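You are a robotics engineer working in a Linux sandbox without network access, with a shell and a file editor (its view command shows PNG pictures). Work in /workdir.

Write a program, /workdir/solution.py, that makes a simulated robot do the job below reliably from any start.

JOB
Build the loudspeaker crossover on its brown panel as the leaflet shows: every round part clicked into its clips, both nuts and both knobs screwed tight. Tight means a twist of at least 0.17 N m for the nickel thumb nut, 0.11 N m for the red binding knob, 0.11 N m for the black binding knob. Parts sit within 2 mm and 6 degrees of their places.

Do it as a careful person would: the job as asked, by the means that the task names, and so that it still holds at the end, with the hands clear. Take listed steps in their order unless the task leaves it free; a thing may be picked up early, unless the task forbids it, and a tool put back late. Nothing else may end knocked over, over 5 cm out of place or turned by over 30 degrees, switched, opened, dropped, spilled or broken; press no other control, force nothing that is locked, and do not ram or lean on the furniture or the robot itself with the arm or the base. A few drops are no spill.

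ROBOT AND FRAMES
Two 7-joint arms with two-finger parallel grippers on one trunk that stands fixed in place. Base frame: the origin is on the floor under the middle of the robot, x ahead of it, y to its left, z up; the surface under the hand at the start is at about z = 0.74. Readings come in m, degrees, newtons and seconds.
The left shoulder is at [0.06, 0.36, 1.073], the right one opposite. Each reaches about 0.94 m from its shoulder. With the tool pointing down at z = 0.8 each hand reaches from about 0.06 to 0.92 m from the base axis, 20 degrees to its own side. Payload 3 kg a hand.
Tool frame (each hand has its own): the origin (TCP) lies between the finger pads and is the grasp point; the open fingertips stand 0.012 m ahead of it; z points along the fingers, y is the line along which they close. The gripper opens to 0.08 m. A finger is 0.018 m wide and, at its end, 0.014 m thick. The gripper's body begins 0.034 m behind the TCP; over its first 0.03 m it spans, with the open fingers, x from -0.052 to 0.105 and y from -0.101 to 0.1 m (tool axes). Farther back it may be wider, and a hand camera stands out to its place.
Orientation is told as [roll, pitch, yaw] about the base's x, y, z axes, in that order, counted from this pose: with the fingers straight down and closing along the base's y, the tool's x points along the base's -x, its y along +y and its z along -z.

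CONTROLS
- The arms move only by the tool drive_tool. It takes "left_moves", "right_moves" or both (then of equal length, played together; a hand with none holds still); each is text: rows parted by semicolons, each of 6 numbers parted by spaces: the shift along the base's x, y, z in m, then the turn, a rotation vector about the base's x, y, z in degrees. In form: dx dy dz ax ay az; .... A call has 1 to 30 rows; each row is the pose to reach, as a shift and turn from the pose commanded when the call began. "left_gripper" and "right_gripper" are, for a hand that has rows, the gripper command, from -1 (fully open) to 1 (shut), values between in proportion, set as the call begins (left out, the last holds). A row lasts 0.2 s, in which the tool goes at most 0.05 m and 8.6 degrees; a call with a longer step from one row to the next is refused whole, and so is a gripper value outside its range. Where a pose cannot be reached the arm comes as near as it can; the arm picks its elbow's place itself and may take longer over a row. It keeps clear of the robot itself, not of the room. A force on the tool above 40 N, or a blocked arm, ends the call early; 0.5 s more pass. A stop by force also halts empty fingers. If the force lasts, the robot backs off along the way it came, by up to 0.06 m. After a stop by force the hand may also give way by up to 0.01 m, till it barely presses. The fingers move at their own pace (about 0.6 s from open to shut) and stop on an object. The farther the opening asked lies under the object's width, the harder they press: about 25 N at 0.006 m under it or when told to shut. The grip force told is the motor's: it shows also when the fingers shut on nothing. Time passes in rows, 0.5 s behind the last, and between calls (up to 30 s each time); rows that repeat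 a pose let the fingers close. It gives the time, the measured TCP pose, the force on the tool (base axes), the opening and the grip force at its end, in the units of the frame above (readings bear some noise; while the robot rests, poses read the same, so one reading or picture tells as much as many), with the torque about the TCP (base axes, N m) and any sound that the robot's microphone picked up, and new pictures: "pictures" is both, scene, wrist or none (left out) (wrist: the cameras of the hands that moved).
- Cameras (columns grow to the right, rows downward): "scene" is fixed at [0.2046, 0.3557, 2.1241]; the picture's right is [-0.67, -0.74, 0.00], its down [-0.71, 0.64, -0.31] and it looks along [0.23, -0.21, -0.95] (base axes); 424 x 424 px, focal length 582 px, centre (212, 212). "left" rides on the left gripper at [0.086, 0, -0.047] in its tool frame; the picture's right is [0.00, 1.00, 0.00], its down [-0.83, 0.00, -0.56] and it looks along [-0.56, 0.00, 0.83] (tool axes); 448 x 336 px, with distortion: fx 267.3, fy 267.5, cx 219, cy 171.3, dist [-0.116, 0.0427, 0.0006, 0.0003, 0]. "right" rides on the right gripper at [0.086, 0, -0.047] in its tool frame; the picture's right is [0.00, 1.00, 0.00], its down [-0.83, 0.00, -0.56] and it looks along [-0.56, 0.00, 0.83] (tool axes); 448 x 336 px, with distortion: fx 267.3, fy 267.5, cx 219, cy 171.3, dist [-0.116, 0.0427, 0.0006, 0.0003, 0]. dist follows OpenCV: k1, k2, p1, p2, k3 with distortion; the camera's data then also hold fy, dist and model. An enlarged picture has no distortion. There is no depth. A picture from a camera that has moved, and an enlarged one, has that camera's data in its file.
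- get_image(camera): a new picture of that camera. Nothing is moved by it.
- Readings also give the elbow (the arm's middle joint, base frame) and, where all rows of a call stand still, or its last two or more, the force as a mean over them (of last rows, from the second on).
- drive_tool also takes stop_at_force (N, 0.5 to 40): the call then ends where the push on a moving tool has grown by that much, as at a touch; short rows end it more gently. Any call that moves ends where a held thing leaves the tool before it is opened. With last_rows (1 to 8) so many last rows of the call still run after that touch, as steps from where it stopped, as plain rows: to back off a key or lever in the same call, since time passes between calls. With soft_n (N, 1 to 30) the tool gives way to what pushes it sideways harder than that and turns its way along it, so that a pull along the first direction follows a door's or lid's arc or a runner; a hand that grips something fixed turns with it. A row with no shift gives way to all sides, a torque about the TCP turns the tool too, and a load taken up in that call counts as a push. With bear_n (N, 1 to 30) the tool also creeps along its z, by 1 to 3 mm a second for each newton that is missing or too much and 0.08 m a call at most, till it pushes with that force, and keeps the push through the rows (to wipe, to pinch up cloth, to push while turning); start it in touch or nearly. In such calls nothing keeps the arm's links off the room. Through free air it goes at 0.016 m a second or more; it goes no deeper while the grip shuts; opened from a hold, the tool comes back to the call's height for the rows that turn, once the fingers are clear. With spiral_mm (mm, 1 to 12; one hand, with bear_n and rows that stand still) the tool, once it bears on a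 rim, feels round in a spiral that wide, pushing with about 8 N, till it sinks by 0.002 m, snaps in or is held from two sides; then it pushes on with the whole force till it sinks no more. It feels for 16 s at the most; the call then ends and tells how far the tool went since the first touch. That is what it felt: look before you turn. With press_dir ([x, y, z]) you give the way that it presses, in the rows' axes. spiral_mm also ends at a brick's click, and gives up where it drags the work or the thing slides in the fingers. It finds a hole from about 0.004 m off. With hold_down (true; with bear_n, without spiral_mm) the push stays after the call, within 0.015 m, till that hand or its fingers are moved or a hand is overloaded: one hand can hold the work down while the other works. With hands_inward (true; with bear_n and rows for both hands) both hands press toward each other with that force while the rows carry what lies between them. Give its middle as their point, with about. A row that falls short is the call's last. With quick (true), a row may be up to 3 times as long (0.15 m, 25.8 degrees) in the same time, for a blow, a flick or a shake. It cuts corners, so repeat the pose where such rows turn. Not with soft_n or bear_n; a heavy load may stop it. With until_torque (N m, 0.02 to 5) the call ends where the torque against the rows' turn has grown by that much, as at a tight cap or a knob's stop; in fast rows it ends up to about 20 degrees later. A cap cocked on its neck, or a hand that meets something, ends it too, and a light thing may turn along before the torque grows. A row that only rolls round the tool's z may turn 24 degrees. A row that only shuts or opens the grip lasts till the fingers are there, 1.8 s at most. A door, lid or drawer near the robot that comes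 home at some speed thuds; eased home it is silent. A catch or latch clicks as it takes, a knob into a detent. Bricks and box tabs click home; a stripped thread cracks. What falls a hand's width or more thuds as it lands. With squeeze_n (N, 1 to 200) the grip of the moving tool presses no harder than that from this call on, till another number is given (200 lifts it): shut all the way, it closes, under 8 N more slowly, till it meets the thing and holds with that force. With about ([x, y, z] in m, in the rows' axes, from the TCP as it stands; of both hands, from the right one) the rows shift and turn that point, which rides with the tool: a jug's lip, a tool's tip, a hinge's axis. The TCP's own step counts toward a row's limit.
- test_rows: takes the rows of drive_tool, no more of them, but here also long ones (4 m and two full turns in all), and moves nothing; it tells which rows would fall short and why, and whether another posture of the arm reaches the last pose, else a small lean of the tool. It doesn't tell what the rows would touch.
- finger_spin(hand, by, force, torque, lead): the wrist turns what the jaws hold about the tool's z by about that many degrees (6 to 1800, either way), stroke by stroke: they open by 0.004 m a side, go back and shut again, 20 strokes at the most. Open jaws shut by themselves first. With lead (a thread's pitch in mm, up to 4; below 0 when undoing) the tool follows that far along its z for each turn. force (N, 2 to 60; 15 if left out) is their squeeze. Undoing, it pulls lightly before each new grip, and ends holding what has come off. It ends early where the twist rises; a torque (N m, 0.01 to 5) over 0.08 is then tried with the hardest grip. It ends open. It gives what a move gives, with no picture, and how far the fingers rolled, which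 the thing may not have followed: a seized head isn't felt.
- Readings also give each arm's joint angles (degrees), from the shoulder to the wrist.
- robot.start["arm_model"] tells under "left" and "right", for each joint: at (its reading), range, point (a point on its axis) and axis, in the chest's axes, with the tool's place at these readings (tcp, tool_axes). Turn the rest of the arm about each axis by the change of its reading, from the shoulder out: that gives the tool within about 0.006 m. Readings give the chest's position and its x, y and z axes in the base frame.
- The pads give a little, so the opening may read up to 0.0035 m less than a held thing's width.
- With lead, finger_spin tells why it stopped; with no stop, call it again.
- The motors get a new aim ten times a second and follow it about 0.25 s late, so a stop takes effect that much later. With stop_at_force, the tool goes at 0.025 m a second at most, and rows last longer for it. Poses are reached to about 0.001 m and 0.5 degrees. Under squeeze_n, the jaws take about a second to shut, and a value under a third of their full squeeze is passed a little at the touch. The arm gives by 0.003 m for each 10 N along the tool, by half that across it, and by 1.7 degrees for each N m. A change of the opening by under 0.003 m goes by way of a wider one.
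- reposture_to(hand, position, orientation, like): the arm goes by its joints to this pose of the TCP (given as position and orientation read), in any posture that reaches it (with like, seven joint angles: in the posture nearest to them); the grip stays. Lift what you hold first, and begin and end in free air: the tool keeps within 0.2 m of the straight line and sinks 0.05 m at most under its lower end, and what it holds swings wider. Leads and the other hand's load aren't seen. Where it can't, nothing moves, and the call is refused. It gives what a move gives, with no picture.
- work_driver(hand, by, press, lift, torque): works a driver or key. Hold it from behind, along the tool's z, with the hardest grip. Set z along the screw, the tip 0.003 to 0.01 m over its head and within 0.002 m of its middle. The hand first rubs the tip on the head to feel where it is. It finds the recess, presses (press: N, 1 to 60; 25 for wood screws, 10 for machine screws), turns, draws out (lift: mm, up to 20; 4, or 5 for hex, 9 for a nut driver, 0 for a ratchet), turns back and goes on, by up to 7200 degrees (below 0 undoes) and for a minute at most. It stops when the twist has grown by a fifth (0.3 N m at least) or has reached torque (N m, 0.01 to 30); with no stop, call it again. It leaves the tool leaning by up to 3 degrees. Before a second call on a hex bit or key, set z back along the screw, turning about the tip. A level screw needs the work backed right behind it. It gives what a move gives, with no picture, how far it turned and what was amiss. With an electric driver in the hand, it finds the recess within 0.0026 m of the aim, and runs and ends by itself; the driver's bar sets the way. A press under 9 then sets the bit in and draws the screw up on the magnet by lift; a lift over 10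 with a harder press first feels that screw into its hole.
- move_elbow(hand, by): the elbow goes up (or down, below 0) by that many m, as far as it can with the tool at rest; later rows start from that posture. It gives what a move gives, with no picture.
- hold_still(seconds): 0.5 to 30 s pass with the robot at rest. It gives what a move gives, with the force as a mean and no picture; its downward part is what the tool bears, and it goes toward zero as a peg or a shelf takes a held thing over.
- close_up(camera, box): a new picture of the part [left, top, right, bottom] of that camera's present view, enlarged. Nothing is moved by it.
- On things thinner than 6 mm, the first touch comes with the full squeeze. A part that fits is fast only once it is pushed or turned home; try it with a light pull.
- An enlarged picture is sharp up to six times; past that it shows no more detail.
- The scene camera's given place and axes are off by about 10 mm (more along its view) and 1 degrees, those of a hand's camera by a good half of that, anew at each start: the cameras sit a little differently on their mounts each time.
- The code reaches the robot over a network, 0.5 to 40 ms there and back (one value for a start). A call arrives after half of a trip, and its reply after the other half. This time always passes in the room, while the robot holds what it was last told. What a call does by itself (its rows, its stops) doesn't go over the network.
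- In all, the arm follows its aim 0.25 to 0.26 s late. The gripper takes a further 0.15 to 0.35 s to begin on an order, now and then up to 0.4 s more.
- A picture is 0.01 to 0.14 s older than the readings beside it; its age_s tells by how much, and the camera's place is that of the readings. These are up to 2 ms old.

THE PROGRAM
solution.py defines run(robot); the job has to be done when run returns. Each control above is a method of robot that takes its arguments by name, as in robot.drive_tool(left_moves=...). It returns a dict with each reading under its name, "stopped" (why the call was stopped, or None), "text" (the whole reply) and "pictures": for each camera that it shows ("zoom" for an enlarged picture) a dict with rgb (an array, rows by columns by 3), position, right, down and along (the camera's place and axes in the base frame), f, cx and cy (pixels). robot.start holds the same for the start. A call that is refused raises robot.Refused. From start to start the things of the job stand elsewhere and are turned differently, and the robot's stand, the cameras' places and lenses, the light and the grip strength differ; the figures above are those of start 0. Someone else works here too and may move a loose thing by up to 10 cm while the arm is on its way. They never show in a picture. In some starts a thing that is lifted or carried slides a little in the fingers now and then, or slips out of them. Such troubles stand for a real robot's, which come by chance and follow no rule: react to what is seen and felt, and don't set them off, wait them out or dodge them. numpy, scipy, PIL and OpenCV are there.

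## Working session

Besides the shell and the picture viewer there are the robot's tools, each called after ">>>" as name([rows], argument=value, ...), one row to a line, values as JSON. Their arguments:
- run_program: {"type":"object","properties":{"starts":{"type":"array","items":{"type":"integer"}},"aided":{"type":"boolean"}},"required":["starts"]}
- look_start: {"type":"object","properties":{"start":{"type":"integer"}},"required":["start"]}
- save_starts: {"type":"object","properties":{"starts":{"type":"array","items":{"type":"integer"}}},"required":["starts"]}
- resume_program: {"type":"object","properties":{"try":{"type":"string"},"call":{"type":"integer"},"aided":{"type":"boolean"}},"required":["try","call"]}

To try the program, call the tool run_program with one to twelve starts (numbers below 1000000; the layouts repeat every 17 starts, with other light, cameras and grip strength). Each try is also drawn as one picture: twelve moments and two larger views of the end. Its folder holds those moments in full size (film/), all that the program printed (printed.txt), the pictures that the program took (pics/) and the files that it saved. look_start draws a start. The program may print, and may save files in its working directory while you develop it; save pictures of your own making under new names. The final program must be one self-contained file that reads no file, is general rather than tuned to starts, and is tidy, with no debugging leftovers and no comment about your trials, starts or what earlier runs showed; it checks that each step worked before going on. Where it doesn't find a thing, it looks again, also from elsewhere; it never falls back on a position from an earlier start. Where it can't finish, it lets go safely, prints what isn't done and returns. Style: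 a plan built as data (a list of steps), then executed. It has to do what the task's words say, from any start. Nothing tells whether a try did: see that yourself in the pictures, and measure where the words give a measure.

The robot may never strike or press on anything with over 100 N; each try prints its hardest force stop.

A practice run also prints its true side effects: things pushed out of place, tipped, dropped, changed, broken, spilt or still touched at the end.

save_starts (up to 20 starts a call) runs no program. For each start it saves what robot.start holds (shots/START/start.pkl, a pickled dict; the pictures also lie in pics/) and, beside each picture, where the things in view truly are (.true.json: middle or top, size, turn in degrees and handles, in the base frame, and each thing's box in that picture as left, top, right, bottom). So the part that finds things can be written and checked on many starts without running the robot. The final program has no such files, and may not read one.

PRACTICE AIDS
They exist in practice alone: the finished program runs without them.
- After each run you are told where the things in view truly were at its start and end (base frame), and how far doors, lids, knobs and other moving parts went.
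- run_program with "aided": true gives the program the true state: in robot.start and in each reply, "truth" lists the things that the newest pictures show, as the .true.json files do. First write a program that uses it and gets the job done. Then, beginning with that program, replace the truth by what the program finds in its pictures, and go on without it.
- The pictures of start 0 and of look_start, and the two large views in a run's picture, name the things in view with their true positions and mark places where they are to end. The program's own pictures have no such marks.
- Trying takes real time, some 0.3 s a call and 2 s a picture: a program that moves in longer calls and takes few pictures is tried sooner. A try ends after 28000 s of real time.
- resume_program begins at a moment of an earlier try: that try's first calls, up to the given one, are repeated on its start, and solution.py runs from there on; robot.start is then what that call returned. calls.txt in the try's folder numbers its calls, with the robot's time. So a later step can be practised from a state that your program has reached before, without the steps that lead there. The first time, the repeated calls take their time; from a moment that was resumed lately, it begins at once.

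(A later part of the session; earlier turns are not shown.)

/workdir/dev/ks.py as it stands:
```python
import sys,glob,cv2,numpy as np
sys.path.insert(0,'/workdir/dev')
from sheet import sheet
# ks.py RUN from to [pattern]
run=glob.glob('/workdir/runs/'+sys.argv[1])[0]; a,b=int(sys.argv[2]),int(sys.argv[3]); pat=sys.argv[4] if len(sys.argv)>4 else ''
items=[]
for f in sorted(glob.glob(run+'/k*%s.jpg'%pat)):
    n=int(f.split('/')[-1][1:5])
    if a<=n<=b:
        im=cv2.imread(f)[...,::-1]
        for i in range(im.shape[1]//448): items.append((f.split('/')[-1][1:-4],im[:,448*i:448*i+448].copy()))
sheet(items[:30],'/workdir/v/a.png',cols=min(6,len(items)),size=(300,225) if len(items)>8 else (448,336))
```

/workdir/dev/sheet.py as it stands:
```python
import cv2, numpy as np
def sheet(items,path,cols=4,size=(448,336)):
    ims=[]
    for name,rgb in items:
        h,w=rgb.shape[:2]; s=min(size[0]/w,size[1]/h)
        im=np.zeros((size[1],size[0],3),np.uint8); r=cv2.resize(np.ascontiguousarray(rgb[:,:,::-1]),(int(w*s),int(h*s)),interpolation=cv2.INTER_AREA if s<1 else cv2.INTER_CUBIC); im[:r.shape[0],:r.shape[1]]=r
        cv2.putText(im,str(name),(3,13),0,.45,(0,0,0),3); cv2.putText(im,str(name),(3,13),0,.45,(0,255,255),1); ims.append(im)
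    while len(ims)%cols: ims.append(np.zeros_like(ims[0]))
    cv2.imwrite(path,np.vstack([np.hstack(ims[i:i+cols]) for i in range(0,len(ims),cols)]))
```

```bash
cd /workdir && for s in 38 48 49 41; do echo == $s; grep -E 'TROUBLE|tighten|out of reach|found|search|stop:.*(left the tool|40)| rest ' runs/023_start$s/log.txt | cut -c1-170; done
```

```text
== 38
202/124 found 17 of 17 []
224/178 TROUBLE the white speaker fuse has slipped in the fingers
245/194 search white speaker fuse [0.4957 0.0048 0.74  ] (array([ 0.4842, -0.0927,  0.7508]), array([ 0.0123, -0.9998, -0.0165]), 0.5368940234184265)
275/231 search white speaker fuse [ 0.4842 -0.0927  0.7508] (array([0.4957, 0.0037, 0.7697]), array([0.0047, 0.9999, 0.0095]), np.float64(0.5355321598052979))
275/231 TROUBLE the white speaker fuse is not where it was seen
380/364 TROUBLE the fingers met something beside the green power resistor
394/380 TROUBLE the fingers met something beside the green power resistor
410/398 TROUBLE the fingers met something beside the green power resistor
424/414 TROUBLE the fingers met something beside the green power resistor
526/492 found 15 of 15 []
541/543 TROUBLE the fingers met something beside the green power resistor
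557/560 TROUBLE the fingers met something beside the green power resistor
571/575 TROUBLE the fingers met something beside the green power resistor
586/591 TROUBLE the fingers met something beside the green power resistor
688/664 found 15 of 15 []
705/714 TROUBLE the fingers met something beside the green power resistor
718/729 TROUBLE the fingers met something beside the green power resistor
739/752 rest 1.6 [0.3928 0.2104 0.7546] [ 0. -0.  0.] -0.0
833/849 search blue film capacitor [0.566  0.4513 0.7476] (array([0.5951, 0.4421, 0.7476]), array([ 0.8641, -0.5033, -0.0096]), np.float64(0.6822075843811035))
833/849 TROUBLE the blue film capacitor is not where it was seen
1268/1370 tighten 2.0 54 True -0.04 25.4 
1375/1540 tighten 2.0 16 True -0.06 24.6 TRUE [0.615, 0.029, 0.771] yaw 163.0 tilt 0
1607/1809    stop: stopped in row 3 (right hand): the held thing left the tool; the commanded pose is now the measured one
1702/1968 tighten 2.0 -86 False 0.17 25.2 TRUE [0.606, 0.177, 0.792] yaw -49.0 tilt 0
1708/1976 tighten 1.15 -20 True -0.05 25.1 TRUE [0.606, 0.177, 0.792] yaw -49.0 tilt 0
1809/2128 tighten 2.0 -79 False 0.28 24.9 TRUE [0.609, 0.098, 0.786] yaw 153.0 tilt 0
1816/2136 tighten 1.15 -8 True -0.11 25.2 TRUE [0.609, 0.098, 0.786] yaw 153.0 tilt 0
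== 48
202/127 found 17 of 17 []
220/181 rest 1.6 [0.4457 0.21   0.7553] [ 0. -0.  0.] -0.0
347/333    stop: stopped in row 2 (left hand): the force on the tool passed its limit at 40 N (the readings are from after the stop); the commanded pose is now the mea
347/333 TROUBLE the left arm was stopped on its way
364/355 TROUBLE the green power resistor has slipped in the fingers
386/373 search green power resistor [0.7833 0.39   0.74  ] (array([0.7805, 0.3923, 0.7463]), array([-0.3237, -0.9461,  0.0084]), 0.6078992486000061)
401/395 TROUBLE the fingers met something beside the green power resistor
420/417 rest 2.0 [ 0.4494 -0.0718  0.7618] [-20.  -0.   0.] -90.0
799/858 rest 1.7 [ 0.4491 -0.0587  0.7539] [ 5. -9.  0.] 30.0
953/1072 tighten 2.0 25 True -0.11 33.3 
1061/1230 tighten 2.0 15 True -0.03 33.0 TRUE [0.664, 0.028, 0.771] yaw 174.0 tilt 0
1404/1693 tighten 2.0 -15 True 0.01 32.6 TRUE [0.655, 0.177, 0.792] yaw 13.0 tilt 0
1512/1861 tighten 2.0 41 True 0.03 33.7 TRUE [0.658, 0.096, 0.786] yaw 45.0 tilt 0
== 49
202/130 found 17 of 17 [('green pow', 0.58)]
326/312 rest 1.6 [0.4081 0.1598 0.754 ] [ 0. -0.  0.] -0.0
710/755 rest 1.6 [ 0.3934 -0.1134  0.7535] [ 0. -0.  0.] 30.0
873/986 tighten 2.0 20 True -0.13 31.9 TRUE [0.616, -0.067, 0.771] yaw -158.0 tilt 0
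978/1160 tighten 2.0 78 False 0.13 27.8 TRUE [0.616, -0.021, 0.771] yaw 25.0 tilt 0
985/1168 tighten 1.15 2 True -0.04 30.9 TRUE [0.616, -0.021, 0.771] yaw 24.0 tilt 0
1232/1461    stop: stopped in row 3 (right hand): the held thing left the tool; the commanded pose is now the measured one
1327/1618 tighten 2.0 82 False -0.08 29.9 TRUE [0.607, 0.127, 0.792] yaw -39.0 tilt 0
1337/1628 tighten 1.15 1 True 0.0 31.4 TRUE [0.607, 0.127, 0.792] yaw -39.0 tilt 0
1363/1662    stop: stopped in row 3 (right hand): the held thing left the tool; the commanded pose is now the measured one
1363/1662 TROUBLE the nickel thumb nut has slipped in the fingers
1384/1681 search nickel thumb nut [ 0.4094 -0.198   0.74  ] (array([ 0.4121, -0.1896,  0.7473]), array([ 0.0101, -0.0177,  0.9998]), 0.840379536151886)
1471/1846 tighten 2.0 86 False 0.09 30.8 TRUE [0.61, 0.047, 0.786] yaw 3.0 tilt 0
1477/1852 tighten 1.15 3 True -0.02 31.8 TRUE [0.61, 0.047, 0.786] yaw 3.0 tilt 0
== 41
202/125 found 17 of 17 []
221/183    stop: stopped in row 11 (left hand): the held thing left the tool; the commanded pose is now the measured one
221/183 TROUBLE the left arm was stopped on its way
242/199 search white speaker fuse [ 0.5505 -0.0546  0.74  ] (array([0.6051, 0.1357, 0.7468]), array([-0.9999, -0.014 ,  0.0054]), 0.6315032839775085)
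256/221 rest 1.6 [0.4548 0.1698 0.756 ] [ 0. -0.  0.] -0.0
396/394 TROUBLE the fingers met something beside the green power resistor
408/410 TROUBLE the fingers met something beside the green power resistor
425/432 rest 1.6 [ 0.4504 -0.1467  0.7539] [-0. -0.  0.] -90.0
569/601 rest 2.0 [ 0.4488 -0.139   0.7611] [-20.  -0.   0.] -90.0
722/766 search yellow film capacitor [0.4892 0.3439 0.7524] (array([0.4875, 0.4405, 0.7531]), array([-0.458 ,  0.8889,  0.0011]), np.float64(0.6554140877723694))
722/766 TROUBLE the yellow film capacitor is not where it was seen
988/1104 tighten 2.0 17 True -0.02 22.8 
1099/1274 tighten 2.0 62 True 0.04 23.2 TRUE [0.663, -0.071, 0.771] yaw -167.0 tilt 0
1351/1572    stop: stopped in row 3 (right hand): the held thing left the tool; the commanded pose is now the measured one
1465/1745 tighten 2.0 81 False 0.11 23.1 TRUE [0.654, 0.077, 0.792] yaw 115.0 tilt 0
1473/1756 tighten 1.15 14 True -0.09 23.3 TRUE [0.654, 0.077, 0.792] yaw 115.0 tilt 0
1577/1922 tighten 2.0 80 False 0.01 22.5 TRUE [0.658, -0.003, 0.786] yaw -90.0 tilt 0
1584/1930 tighten 1.15 1 True 0.05 23.5 TRUE [0.658, -0.003, 0.786] yaw -91.0 tilt 0
```

```bash
cd /workdir && cat > dev/mv.py <<'E'
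import sys,re,glob
# mv.py RUN from to [side]: compact moves
d=glob.glob('/workdir/runs/'+sys.argv[1])[0]; a,b=int(sys.argv[2]),int(sys.argv[3]); side=sys.argv[4] if len(sys.argv)>4 else 'lr'
for l in open(d+'/moves.txt'):
    if l.startswith(' '): continue
    w=l.split()
    if a<=int(w[0])<=b and w[2] in side:
        x,y=l.split('->'); v=re.findall(r'\[([^\]]*)\]',x); u=re.findall(r'\[([^\]]*)\]',y); by=[float(t) for t in v[0].split()]
        F=lambda s,k=1:' '.join('%.0f'%(float(t)*k) for t in s.split(','))
        mid=y.split(']')[3].split()
        print(w[0],w[2],w[3],'by',' '.join('%.0f'%(t*(1000 if i<3 else 1)) for i,t in enumerate(by)),'| at',F(u[0],1000),'o',F(u[1]),'F',F(u[2]),'w %.1f'%(float(mid[1])*1000),'q',F(u[3]),'STOP' if 'stopped' in y else '','SHORT' if 'short' in y else '')
E
python3 dev/mv.py 023_start34 1178 1404 r | awk 'NR%1==0' | head -40; echo; python3 dev/mv.py 023_start34 1864 1900 l
```

```text
1178 r 9 by -208 -265 -19 0 -0 -0 | at 397 -138 820 o 0 2 30 F 0 1 -0 w 0.0 q 71 11 -34 153 19 21 -10  
1179 r 2 by 2 -1 -49 -0 0 0 | at 401 -141 771 o 0 3 30 F 0 -1 0 w 0.0 q 64 22 -24 149 35 16 -23  
1180 r 1 by 0 0 0 0 0 0 | at 401 -140 772 o 0 3 30 F 0 -1 1 w 7.9 q 64 22 -24 149 35 16 -23  
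1181 r 3 by 1 1 35 0 0 0 | at 402 -139 807 o 0 3 30 F 0 -1 -0 w 7.9 q 71 15 -33 152 24 20 -15  
1182 r 5 by -132 -72 153 1 -3 -30 | at 274 -213 962 o 0 0 0 F -0 -0 -0 w 7.9 q 72 -61 -46 174 -44 65 66  
1188 r 4 by -4 142 -2 -0 -0 -0 | at 270 -72 959 o 0 0 0 F 0 0 -0 w 7.9 q 99 -33 -49 160 -33 49 78  
1194 r 9 by 225 -62 1 0 0 162 | at 494 -132 959 o 0 -0 162 F 0 0 1 w 7.9 q 121 -57 -86 132 -62 72 -93  
1195 r 2 by 25 -7 0 0 -0 18 | at 519 -139 960 o 0 -0 -180 F 0 0 -0 w 7.9 q 122 -59 -87 128 -63 74 -112  
1201 r 9 by -129 62 0 -0 -0 -162 | at 390 -78 959 o -0 -0 18 F -0 -0 -0 w 7.9 q 111 -28 -72 146 -36 50 49  
1202 r 2 by -14 7 0 0 -0 -18 | at 376 -72 959 o -0 -0 -0 F 0 1 -0 w 7.9 q 108 -25 -67 147 -32 48 66  
1208 r 5 by -0 -218 1 0 -0 -0 | at 376 -289 961 o 0 -0 0 F 0 -0 0 w 7.9 q 67 -53 -60 163 -51 63 50  
1214 r 5 by 250 -1 -0 -0 0 -0 | at 624 -290 960 o -0 0 -0 F -0 -0 -1 w 7.9 q 117 -41 -102 118 -47 62 38  
1220 r 5 by 1 220 -0 0 -0 0 | at 627 -70 959 o 0 0 0 F -0 0 0 w 7.9 q 151 -46 -111 102 -47 66 55  
1226 r 9 by 107 -0 1 0 -0 162 | at 734 -71 961 o 0 -0 162 F -0 1 0 w 7.9 q 161 -69 -103 72 -66 85 -113  
1227 r 2 by 12 -0 0 -0 -0 18 | at 745 -71 961 o 0 -0 180 F 0 -0 -1 w 7.9 q 163 -71 -102 68 -67 86 -132  
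1233 r 5 by 0 -219 -1 0 -0 -0 | at 747 -291 959 o 0 0 -180 F -0 0 0 w 7.9 q 134 -68 -99 87 -67 83 -143  
1239 r 5 by -231 0 1 0 0 -0 | at 514 -292 961 o -0 0 180 F -0 0 -0 w 7.9 q 97 -64 -81 138 -66 77 -126  
1245 r 5 by 2 222 -1 -0 0 -0 | at 517 -68 962 o 0 0 180 F 0 1 0 w 7.9 q 135 -59 -90 122 -63 74 -107  
1251 r 9 by -169 -388 52 -0 0 -162 | at 345 -458 1012 o 0 -0 18 F 1 -0 1 w 7.9 q 36 -67 -53 162 -49 78 4  
1252 r 2 by -19 -43 6 -0 0 -18 | at 328 -500 1020 o 0 0 0 F -0 -0 0 w 7.9 q 28 -67 -52 161 -48 80 13  
1397 r 6 by 99 239 -188 -1 -1 -2 | at 428 -259 829 o -1 -1 -2 F 0 -1 0 w 56.2 q 117 -18 -111 156 -49 24 53  
1400 r 2 by 1 43 -23 0 -0 0 | at 428 -216 807 o -0 -2 -2 F -0 -1 0 w 56.2 q 134 -24 -123 152 -58 24 66  
1403 r 1 by 2 0 -19 0 1 2 | at 431 -216 789 o -0 0 0 F -0 -1 1 w 56.2 q 137 -28 -128 150 -62 26 65  
1404 r 2 by -1 0 -13 0 -0 -0 | at 430 -217 776 o -0 0 0 F 1 1 -0 w 56.2 q 139 -30 -131 148 -66 25 68  

1869 l 3 by 63 -56 -12 -0 -2 -3 | at 674 -9 823 o 0 -1 -18 F 0 0 -0 w 37.2 q 76 75 -68 81 71 71 -17  
1872 l 2 by 16 40 -25 0 -0 -0 | at 689 30 799 o 0 -1 -19 F -0 0 0 w 37.2 q 72 76 -66 82 72 69 -22  
1875 l 1 by 1 1 -16 -0 1 -2 | at 691 32 782 o 0 -0 -20 F 0 0 0 w 37.2 q 71 77 -65 81 72 68 -23  
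1876 l 2 by -0 -0 -11 0 0 -0 | at 691 33 772 o 0 -0 -20 F -0 0 -0 w 37.2 q 71 79 -65 80 73 68 -23  
1877 l 1 by -1 -1 -1 0 0 0 | at 690 32 771 o 0 -0 -20 F -0 0 -0 w 37.2 q 71 79 -65 80 73 68 -23  
1878 l 5 by 0 0 -9 0 0 0 | at 689 32 762 o 0 -0 -20 F 0 0 0 w 37.2 q 71 79 -64 80 74 67 -23  
1879 l 4 by 1 0 -6 0 0 0 | at 690 32 755 o 0 -0 -20 F -0 -0 0 w 37.2 q 70 80 -64 79 74 66 -23  
1880 l 1 by 0 0 0 0 0 0 | at 690 32 755 o 0 -0 -20 F -1 -0 -0 w 22.9 q 70 80 -64 79 74 66 -23  
1881 l 3 by -0 0 12 0 0 0 | at 690 32 768 o 0 -0 -20 F 0 1 -0 w 22.9 q 71 78 -64 80 73 67 -23  
1884 l 4 by -83 94 72 -0 -1 5 | at 607 127 839 o 0 -0 -15 F -0 0 -0 w 22.9 q 87 66 -73 112 73 66 -33  
1890 l 6 by 0 0 -0 0 0 128 | at 607 127 840 o 0 -0 113 F 1 -0 0 w 22.9 q 89 75 -78 111 79 74 94  
1893 l 7 by -0 0 -25 -0 -0 37 | at 607 127 822 o 0 -0 138 F 0 -1 -0 w 22.9 q 91 89 -84 111 91 84 118  SHORT
1894 l 2 by -0 0 -7 0 0 12 | at 607 127 822 o 0 -0 138 F 0 0 -1 w 22.9 q 91 89 -84 111 91 84 118  SHORT
1895 l 2 by -0 0 -7 0 0 12 | at 607 127 822 o 0 -0 138 F 1 -0 1 w 22.9 q 91 89 -84 111 91 84 118  SHORT
1896 l 2 by -0 0 -7 0 0 12 | at 607 127 822 o 0 -0 138 F 0 0 -1 w 22.9 q 91 89 -84 111 91 84 118  SHORT
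1897 l 2 by -0 0 -7 0 0 12 | at 607 127 822 o 0 -0 138 F 1 1 -0 w 22.9 q 91 89 -84 111 91 84 118  SHORT
1898 l 5 by 0 0 20 0 0 0 | at 606 126 842 o 0 -0 138 F 1 1 0 w 22.9 q 91 88 -86 111 89 85 118  
1899 l 18 by -206 93 -24 0 -0 -138 | at 400 221 817 o 0 -1 0 F 0 0 -0 w 22.9 q 121 74 -80 154 92 70 -31  
1900 l 2 by 0 -1 -48 -0 0 -0 | at 403 219 768 o 0 -1 -0 F -0 0 0 w 22.9 q 117 75 -72 151 99 68 -33  
```

```bash
cd /workdir && sed -n '/^33[0-9]/,/^42[0-9]/p' runs/023_start48/log.txt | cut -c1-190; python3 dev/mv.py 023_start48 338 366 l; python3 dev/ks.py 023_start48 338 422
```

```text
337/323 look green power resistor 0.7 moved [ 0.2 -1.  -0.4] [-0.    1.    0.01] TRUE err [ 0.  -0.  -0.4] tilt 3
341/323 track 102 [ 0.   0.1  0.  -0.1] 
341/323 inspect [ 0.2 -1.1 -0.4] 0.5 ['snap']
341/323 STEP green power resistor (10, -86)
341/323 grasp left cost 29.5 [0.7913 0.3975 0.7618] [35.  7. -0.] -115.0 held [-16.   -0.    9.5]
347/333    stop: stopped in row 2 (left hand): the force on the tool passed its limit at 40 N (the readings are from after the stop); the commanded pose is now the mea
347/333 TROUBLE the left arm was stopped on its way
348/334 grasp left cost 29.4 [0.7913 0.3975 0.7618] [35.  7. -0.] -115.0 held [-16.   -0.    9.5]
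354/340 look green power resistor 0.74 moved [-0.1  0.3  0.1] [-0.33 -0.94  0.01] TRUE err [-0.1 -0.  -0.4] tilt 0
362/352 down False [ 0.3 -0.1 -0.8] [ 0.8 -1.7  2.4]
364/355    stop: stopped in row 2 (left hand): the force on the tool changed by as much as was asked; the commanded pose now lies on the row's line, as far along as th
364/355 TROUBLE the green power resistor has slipped in the fingers
386/373 search green power resistor [0.7833 0.39   0.74  ] (array([0.7805, 0.3923, 0.7463]), array([-0.3237, -0.9461,  0.0084]), 0.6078992486000061)
386/373 grasp left cost 35.8 [0.7855 0.3907 0.7569] [-4. -9.  0.] -19.0 held [ 7.  -0.   9.5]
393/384 look green power resistor 0.62 moved [-0.3  0.2  0.6] [-0.31 -0.95 -0.02] TRUE err [-0.8  0.5 -0.1] tilt 23
401/395    stop: stopped in row 5 (left hand): the force on the tool changed by as much as was asked; the commanded pose now lies on the row's line, as far along as th
401/395 down True [ 0.6  0.9 -9.9] [ 0.  -0.3  0.2]
401/395 TROUBLE the fingers met something beside the green power resistor
402/396 grasp left cost 35.6 [0.7886 0.4022 0.7605] [25. 12. -0.] 68.0 held [16.  -0.   9.5]
409/404 look green power resistor 0.76 moved [ 0.4  0.2 -0.1] [-0.32 -0.95  0.  ] TRUE err [-0.3  0.7 -0.2] tilt 23
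415/412 down True [ 0.   0.1 -2. ] [ 0.6 -1.7  5.8]
420/417 hold 0.75 [16.4  0.3  9.7] skew -20.5 was [16. -0. 10.] w 0.012 TRUE err [-0.9 -0.   0.8] tilt 17
342 l 1 by 0 0 23 0 0 0 | at 583 5 833 o 0 -1 -90 F 0 0 -1 w 19.8 q -10 47 49 106 -46 49 -28  
343 l 7 by 175 372 0 33 14 -24 | at 757 377 831 o -23 28 -120 F 1 0 0 w 21.4 q -14 56 30 76 -59 79 -81  
344 l 1 by 1 -1 -3 0 -0 -0 | at 759 376 829 o -23 28 -121 F 1 0 0 w 21.4 q -14 56 30 76 -60 79 -81  
347 l 2 by 37 1 -37 -0 0 0 | at 783 377 805 o -23 28 -121 F 1 -0 1 w 21.4 q -10 64 28 65 -60 80 -84 STOP 
348 l 2 by 2 -11 16 0 0 0 | at 784 365 822 o -23 28 -121 F 1 -0 0 w 21.4 q -9 62 29 64 -59 82 -84  
349 l 1 by -26 11 6 -0 -0 0 | at 758 375 827 o -23 28 -121 F 0 0 -0 w 21.4 q -13 56 29 75 -59 79 -81  
352 l 2 by 37 1 -36 -0 -0 0 | at 796 379 794 o -22 28 -120 F -1 3 2 w 21.4 q -9 67 27 59 -59 80 -86  
355 l 1 by -1 -2 -1 1 1 -0 | at 797 377 794 o -23 28 -120 F -3 4 6 w 21.4 q -8 68 26 58 -59 81 -86  
356 l 2 by -2 6 -12 -0 0 -0 | at 794 381 780 o -23 28 -121 F -1 1 2 w 21.4 q -8 69 26 58 -60 80 -86  
357 l 1 by 1 2 3 -1 -0 0 | at 793 383 783 o -23 28 -121 F -0 0 -0 w 21.4 q -8 68 26 59 -60 80 -86  
358 l 1 by 1 -0 -1 -0 -0 0 | at 794 384 783 o -23 28 -121 F -0 -0 0 w 21.4 q -8 68 26 60 -60 79 -86  
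359 l 5 by -1 5 -7 0 0 0 | at 793 388 774 o -23 28 -121 F -0 0 -0 w 21.4 q -9 68 26 59 -60 78 -86  
360 l 5 by -1 6 -7 0 0 0 | at 792 394 768 o -23 28 -121 F -0 0 0 w 21.4 q -9 69 25 60 -60 78 -85  
361 l 4 by -1 4 -6 0 0 0 | at 792 397 763 o -23 28 -121 F 0 -1 1 w 21.4 q -9 69 25 60 -60 77 -85  
362 l 1 by -0 1 -1 0 0 0 | at 791 398 763 o -23 28 -121 F 1 -2 2 w 21.5 q -9 69 25 60 -60 77 -85  
363 l 1 by 0 0 0 0 0 0 | at 792 398 763 o -23 28 -121 F -1 -2 5 w 11.2 q -9 69 25 60 -60 77 -85  
364 l 3 by 1 -4 11 0 0 0 | at 792 397 767 o -23 28 -121 F -1 -2 4 w 0.0 q -9 69 25 60 -60 77 -86 STOP 
365 l 1 by 0 0 0 0 0 0 | at 792 397 767 o -23 28 -121 F 0 -0 0 w 7.6 q -9 69 25 60 -60 77 -86  
366 l 3 by 4 -20 28 0 0 0 | at 794 377 794 o -23 28 -121 F 0 0 -0 w 7.6 q -8 66 26 60 -59 80 -86  
```

View /workdir/v/a.png

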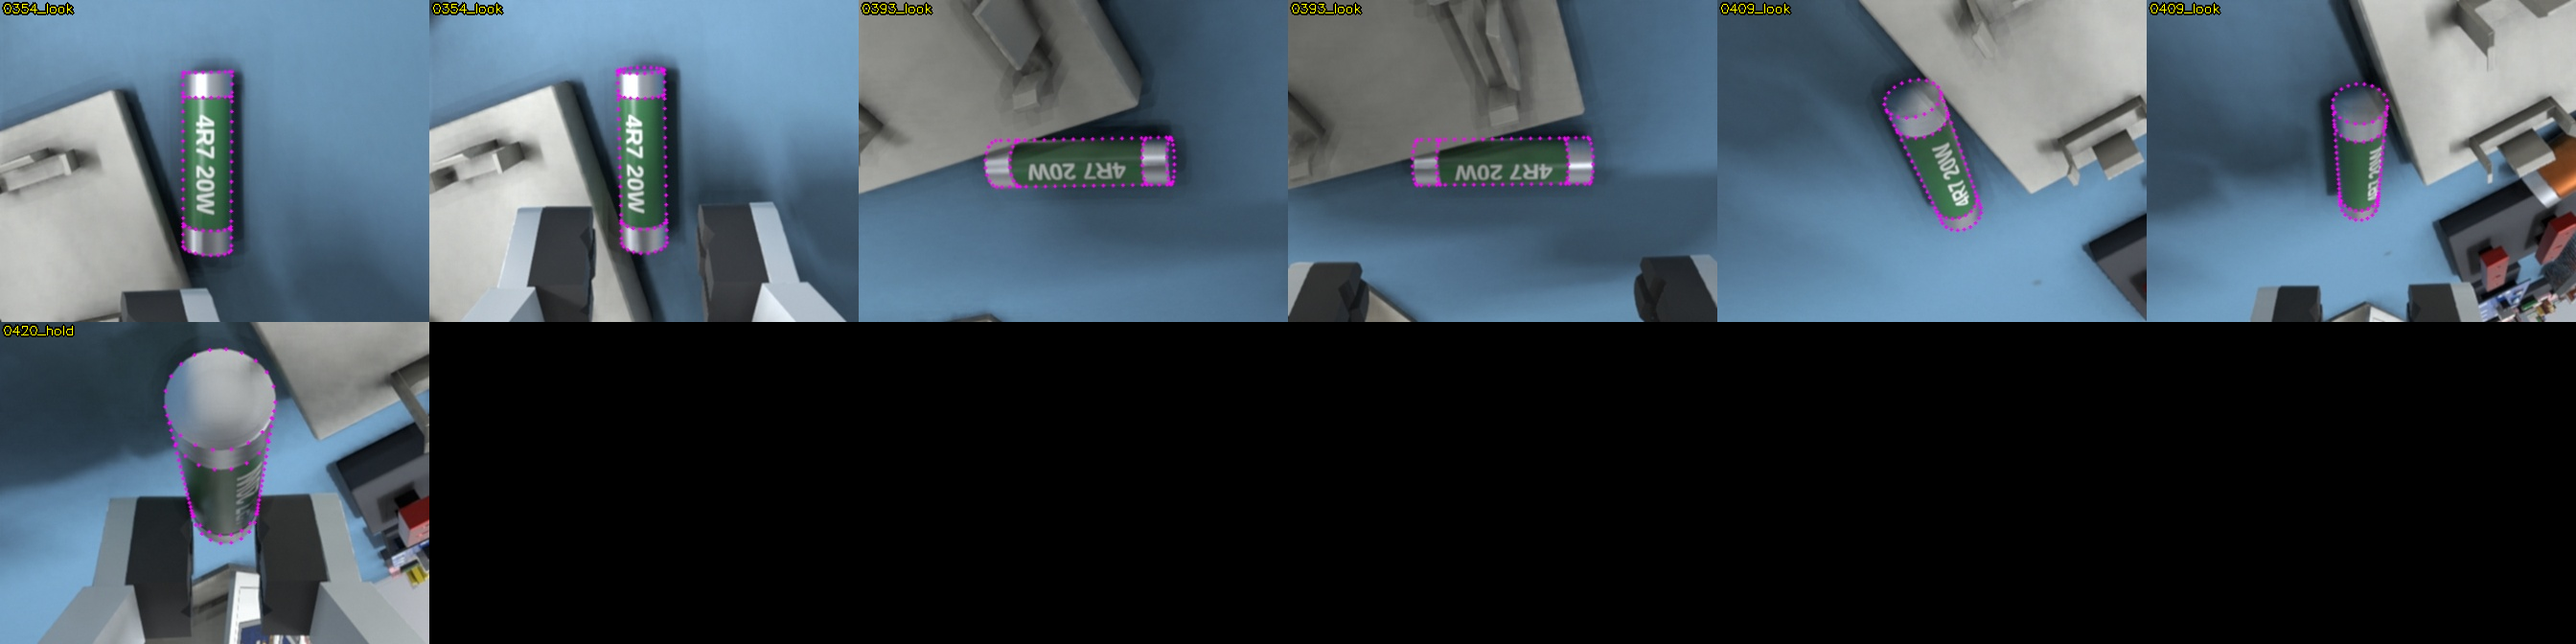

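```bash
cd /workdir; ls; wc -l src/*.py dev/*.py
```

```text
__pycache__
dev
pics
runs
shots
solution.py
src
start0
v
   300 src/a_head.py
   272 src/b_arm.py
   264 src/c_parts.py
    52 src/c_plan.py
   331 src/d_table.py
   155 src/e_room.py
   503 src/f_bench.py
    42 dev/ba.py
    31 dev/base.py
    48 dev/data.py
     8 dev/edit.py
    56 dev/fitpanel.py
    28 dev/geo.py
    12 dev/ks.py
    17 dev/mkset.py
    11 dev/mv.py
    14 dev/pr.py
     9 dev/sheet.py
     5 dev/show.py
    75 dev/spy.py
     4 dev/sub.py
    22 dev/sv.py
    28 dev/sv2.py
    17 dev/sv3.py
     5 dev/t1.py
    30 dev/t10.py
     5 dev/t11.py
    12 dev/t12.py
    11 dev/t13.py
    12 dev/t14.py
    20 dev/t15.py
    16 dev/t16.py
    16 dev/t17.py
    33 dev/t18.py
    16 dev/t19.py
    19 dev/t2.py
    19 dev/t20.py
    16 dev/t21.py
    19 dev/t22.py
    13 dev/t23.py
     9 dev/t3.py
    15 dev/t4.py
    29 dev/t5.py
     4 dev/t6.py
    28 dev/t7.py
    15 dev/t8.py
    11 dev/t9.py
    31 dev/tsurvey.py
    18 dev/tsurvey2.py
    44 dev/tune.py
    18 dev/util.py
    32 dev/x1.py
    59 dev/x2.py
    21 dev/x3.py
    38 dev/x4.py
    20 dev/x5.py
    41 dev/x6.py
    32 dev/x7.py
    22 dev/x8.py
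    17 dev/x9.py
  3070 total
```

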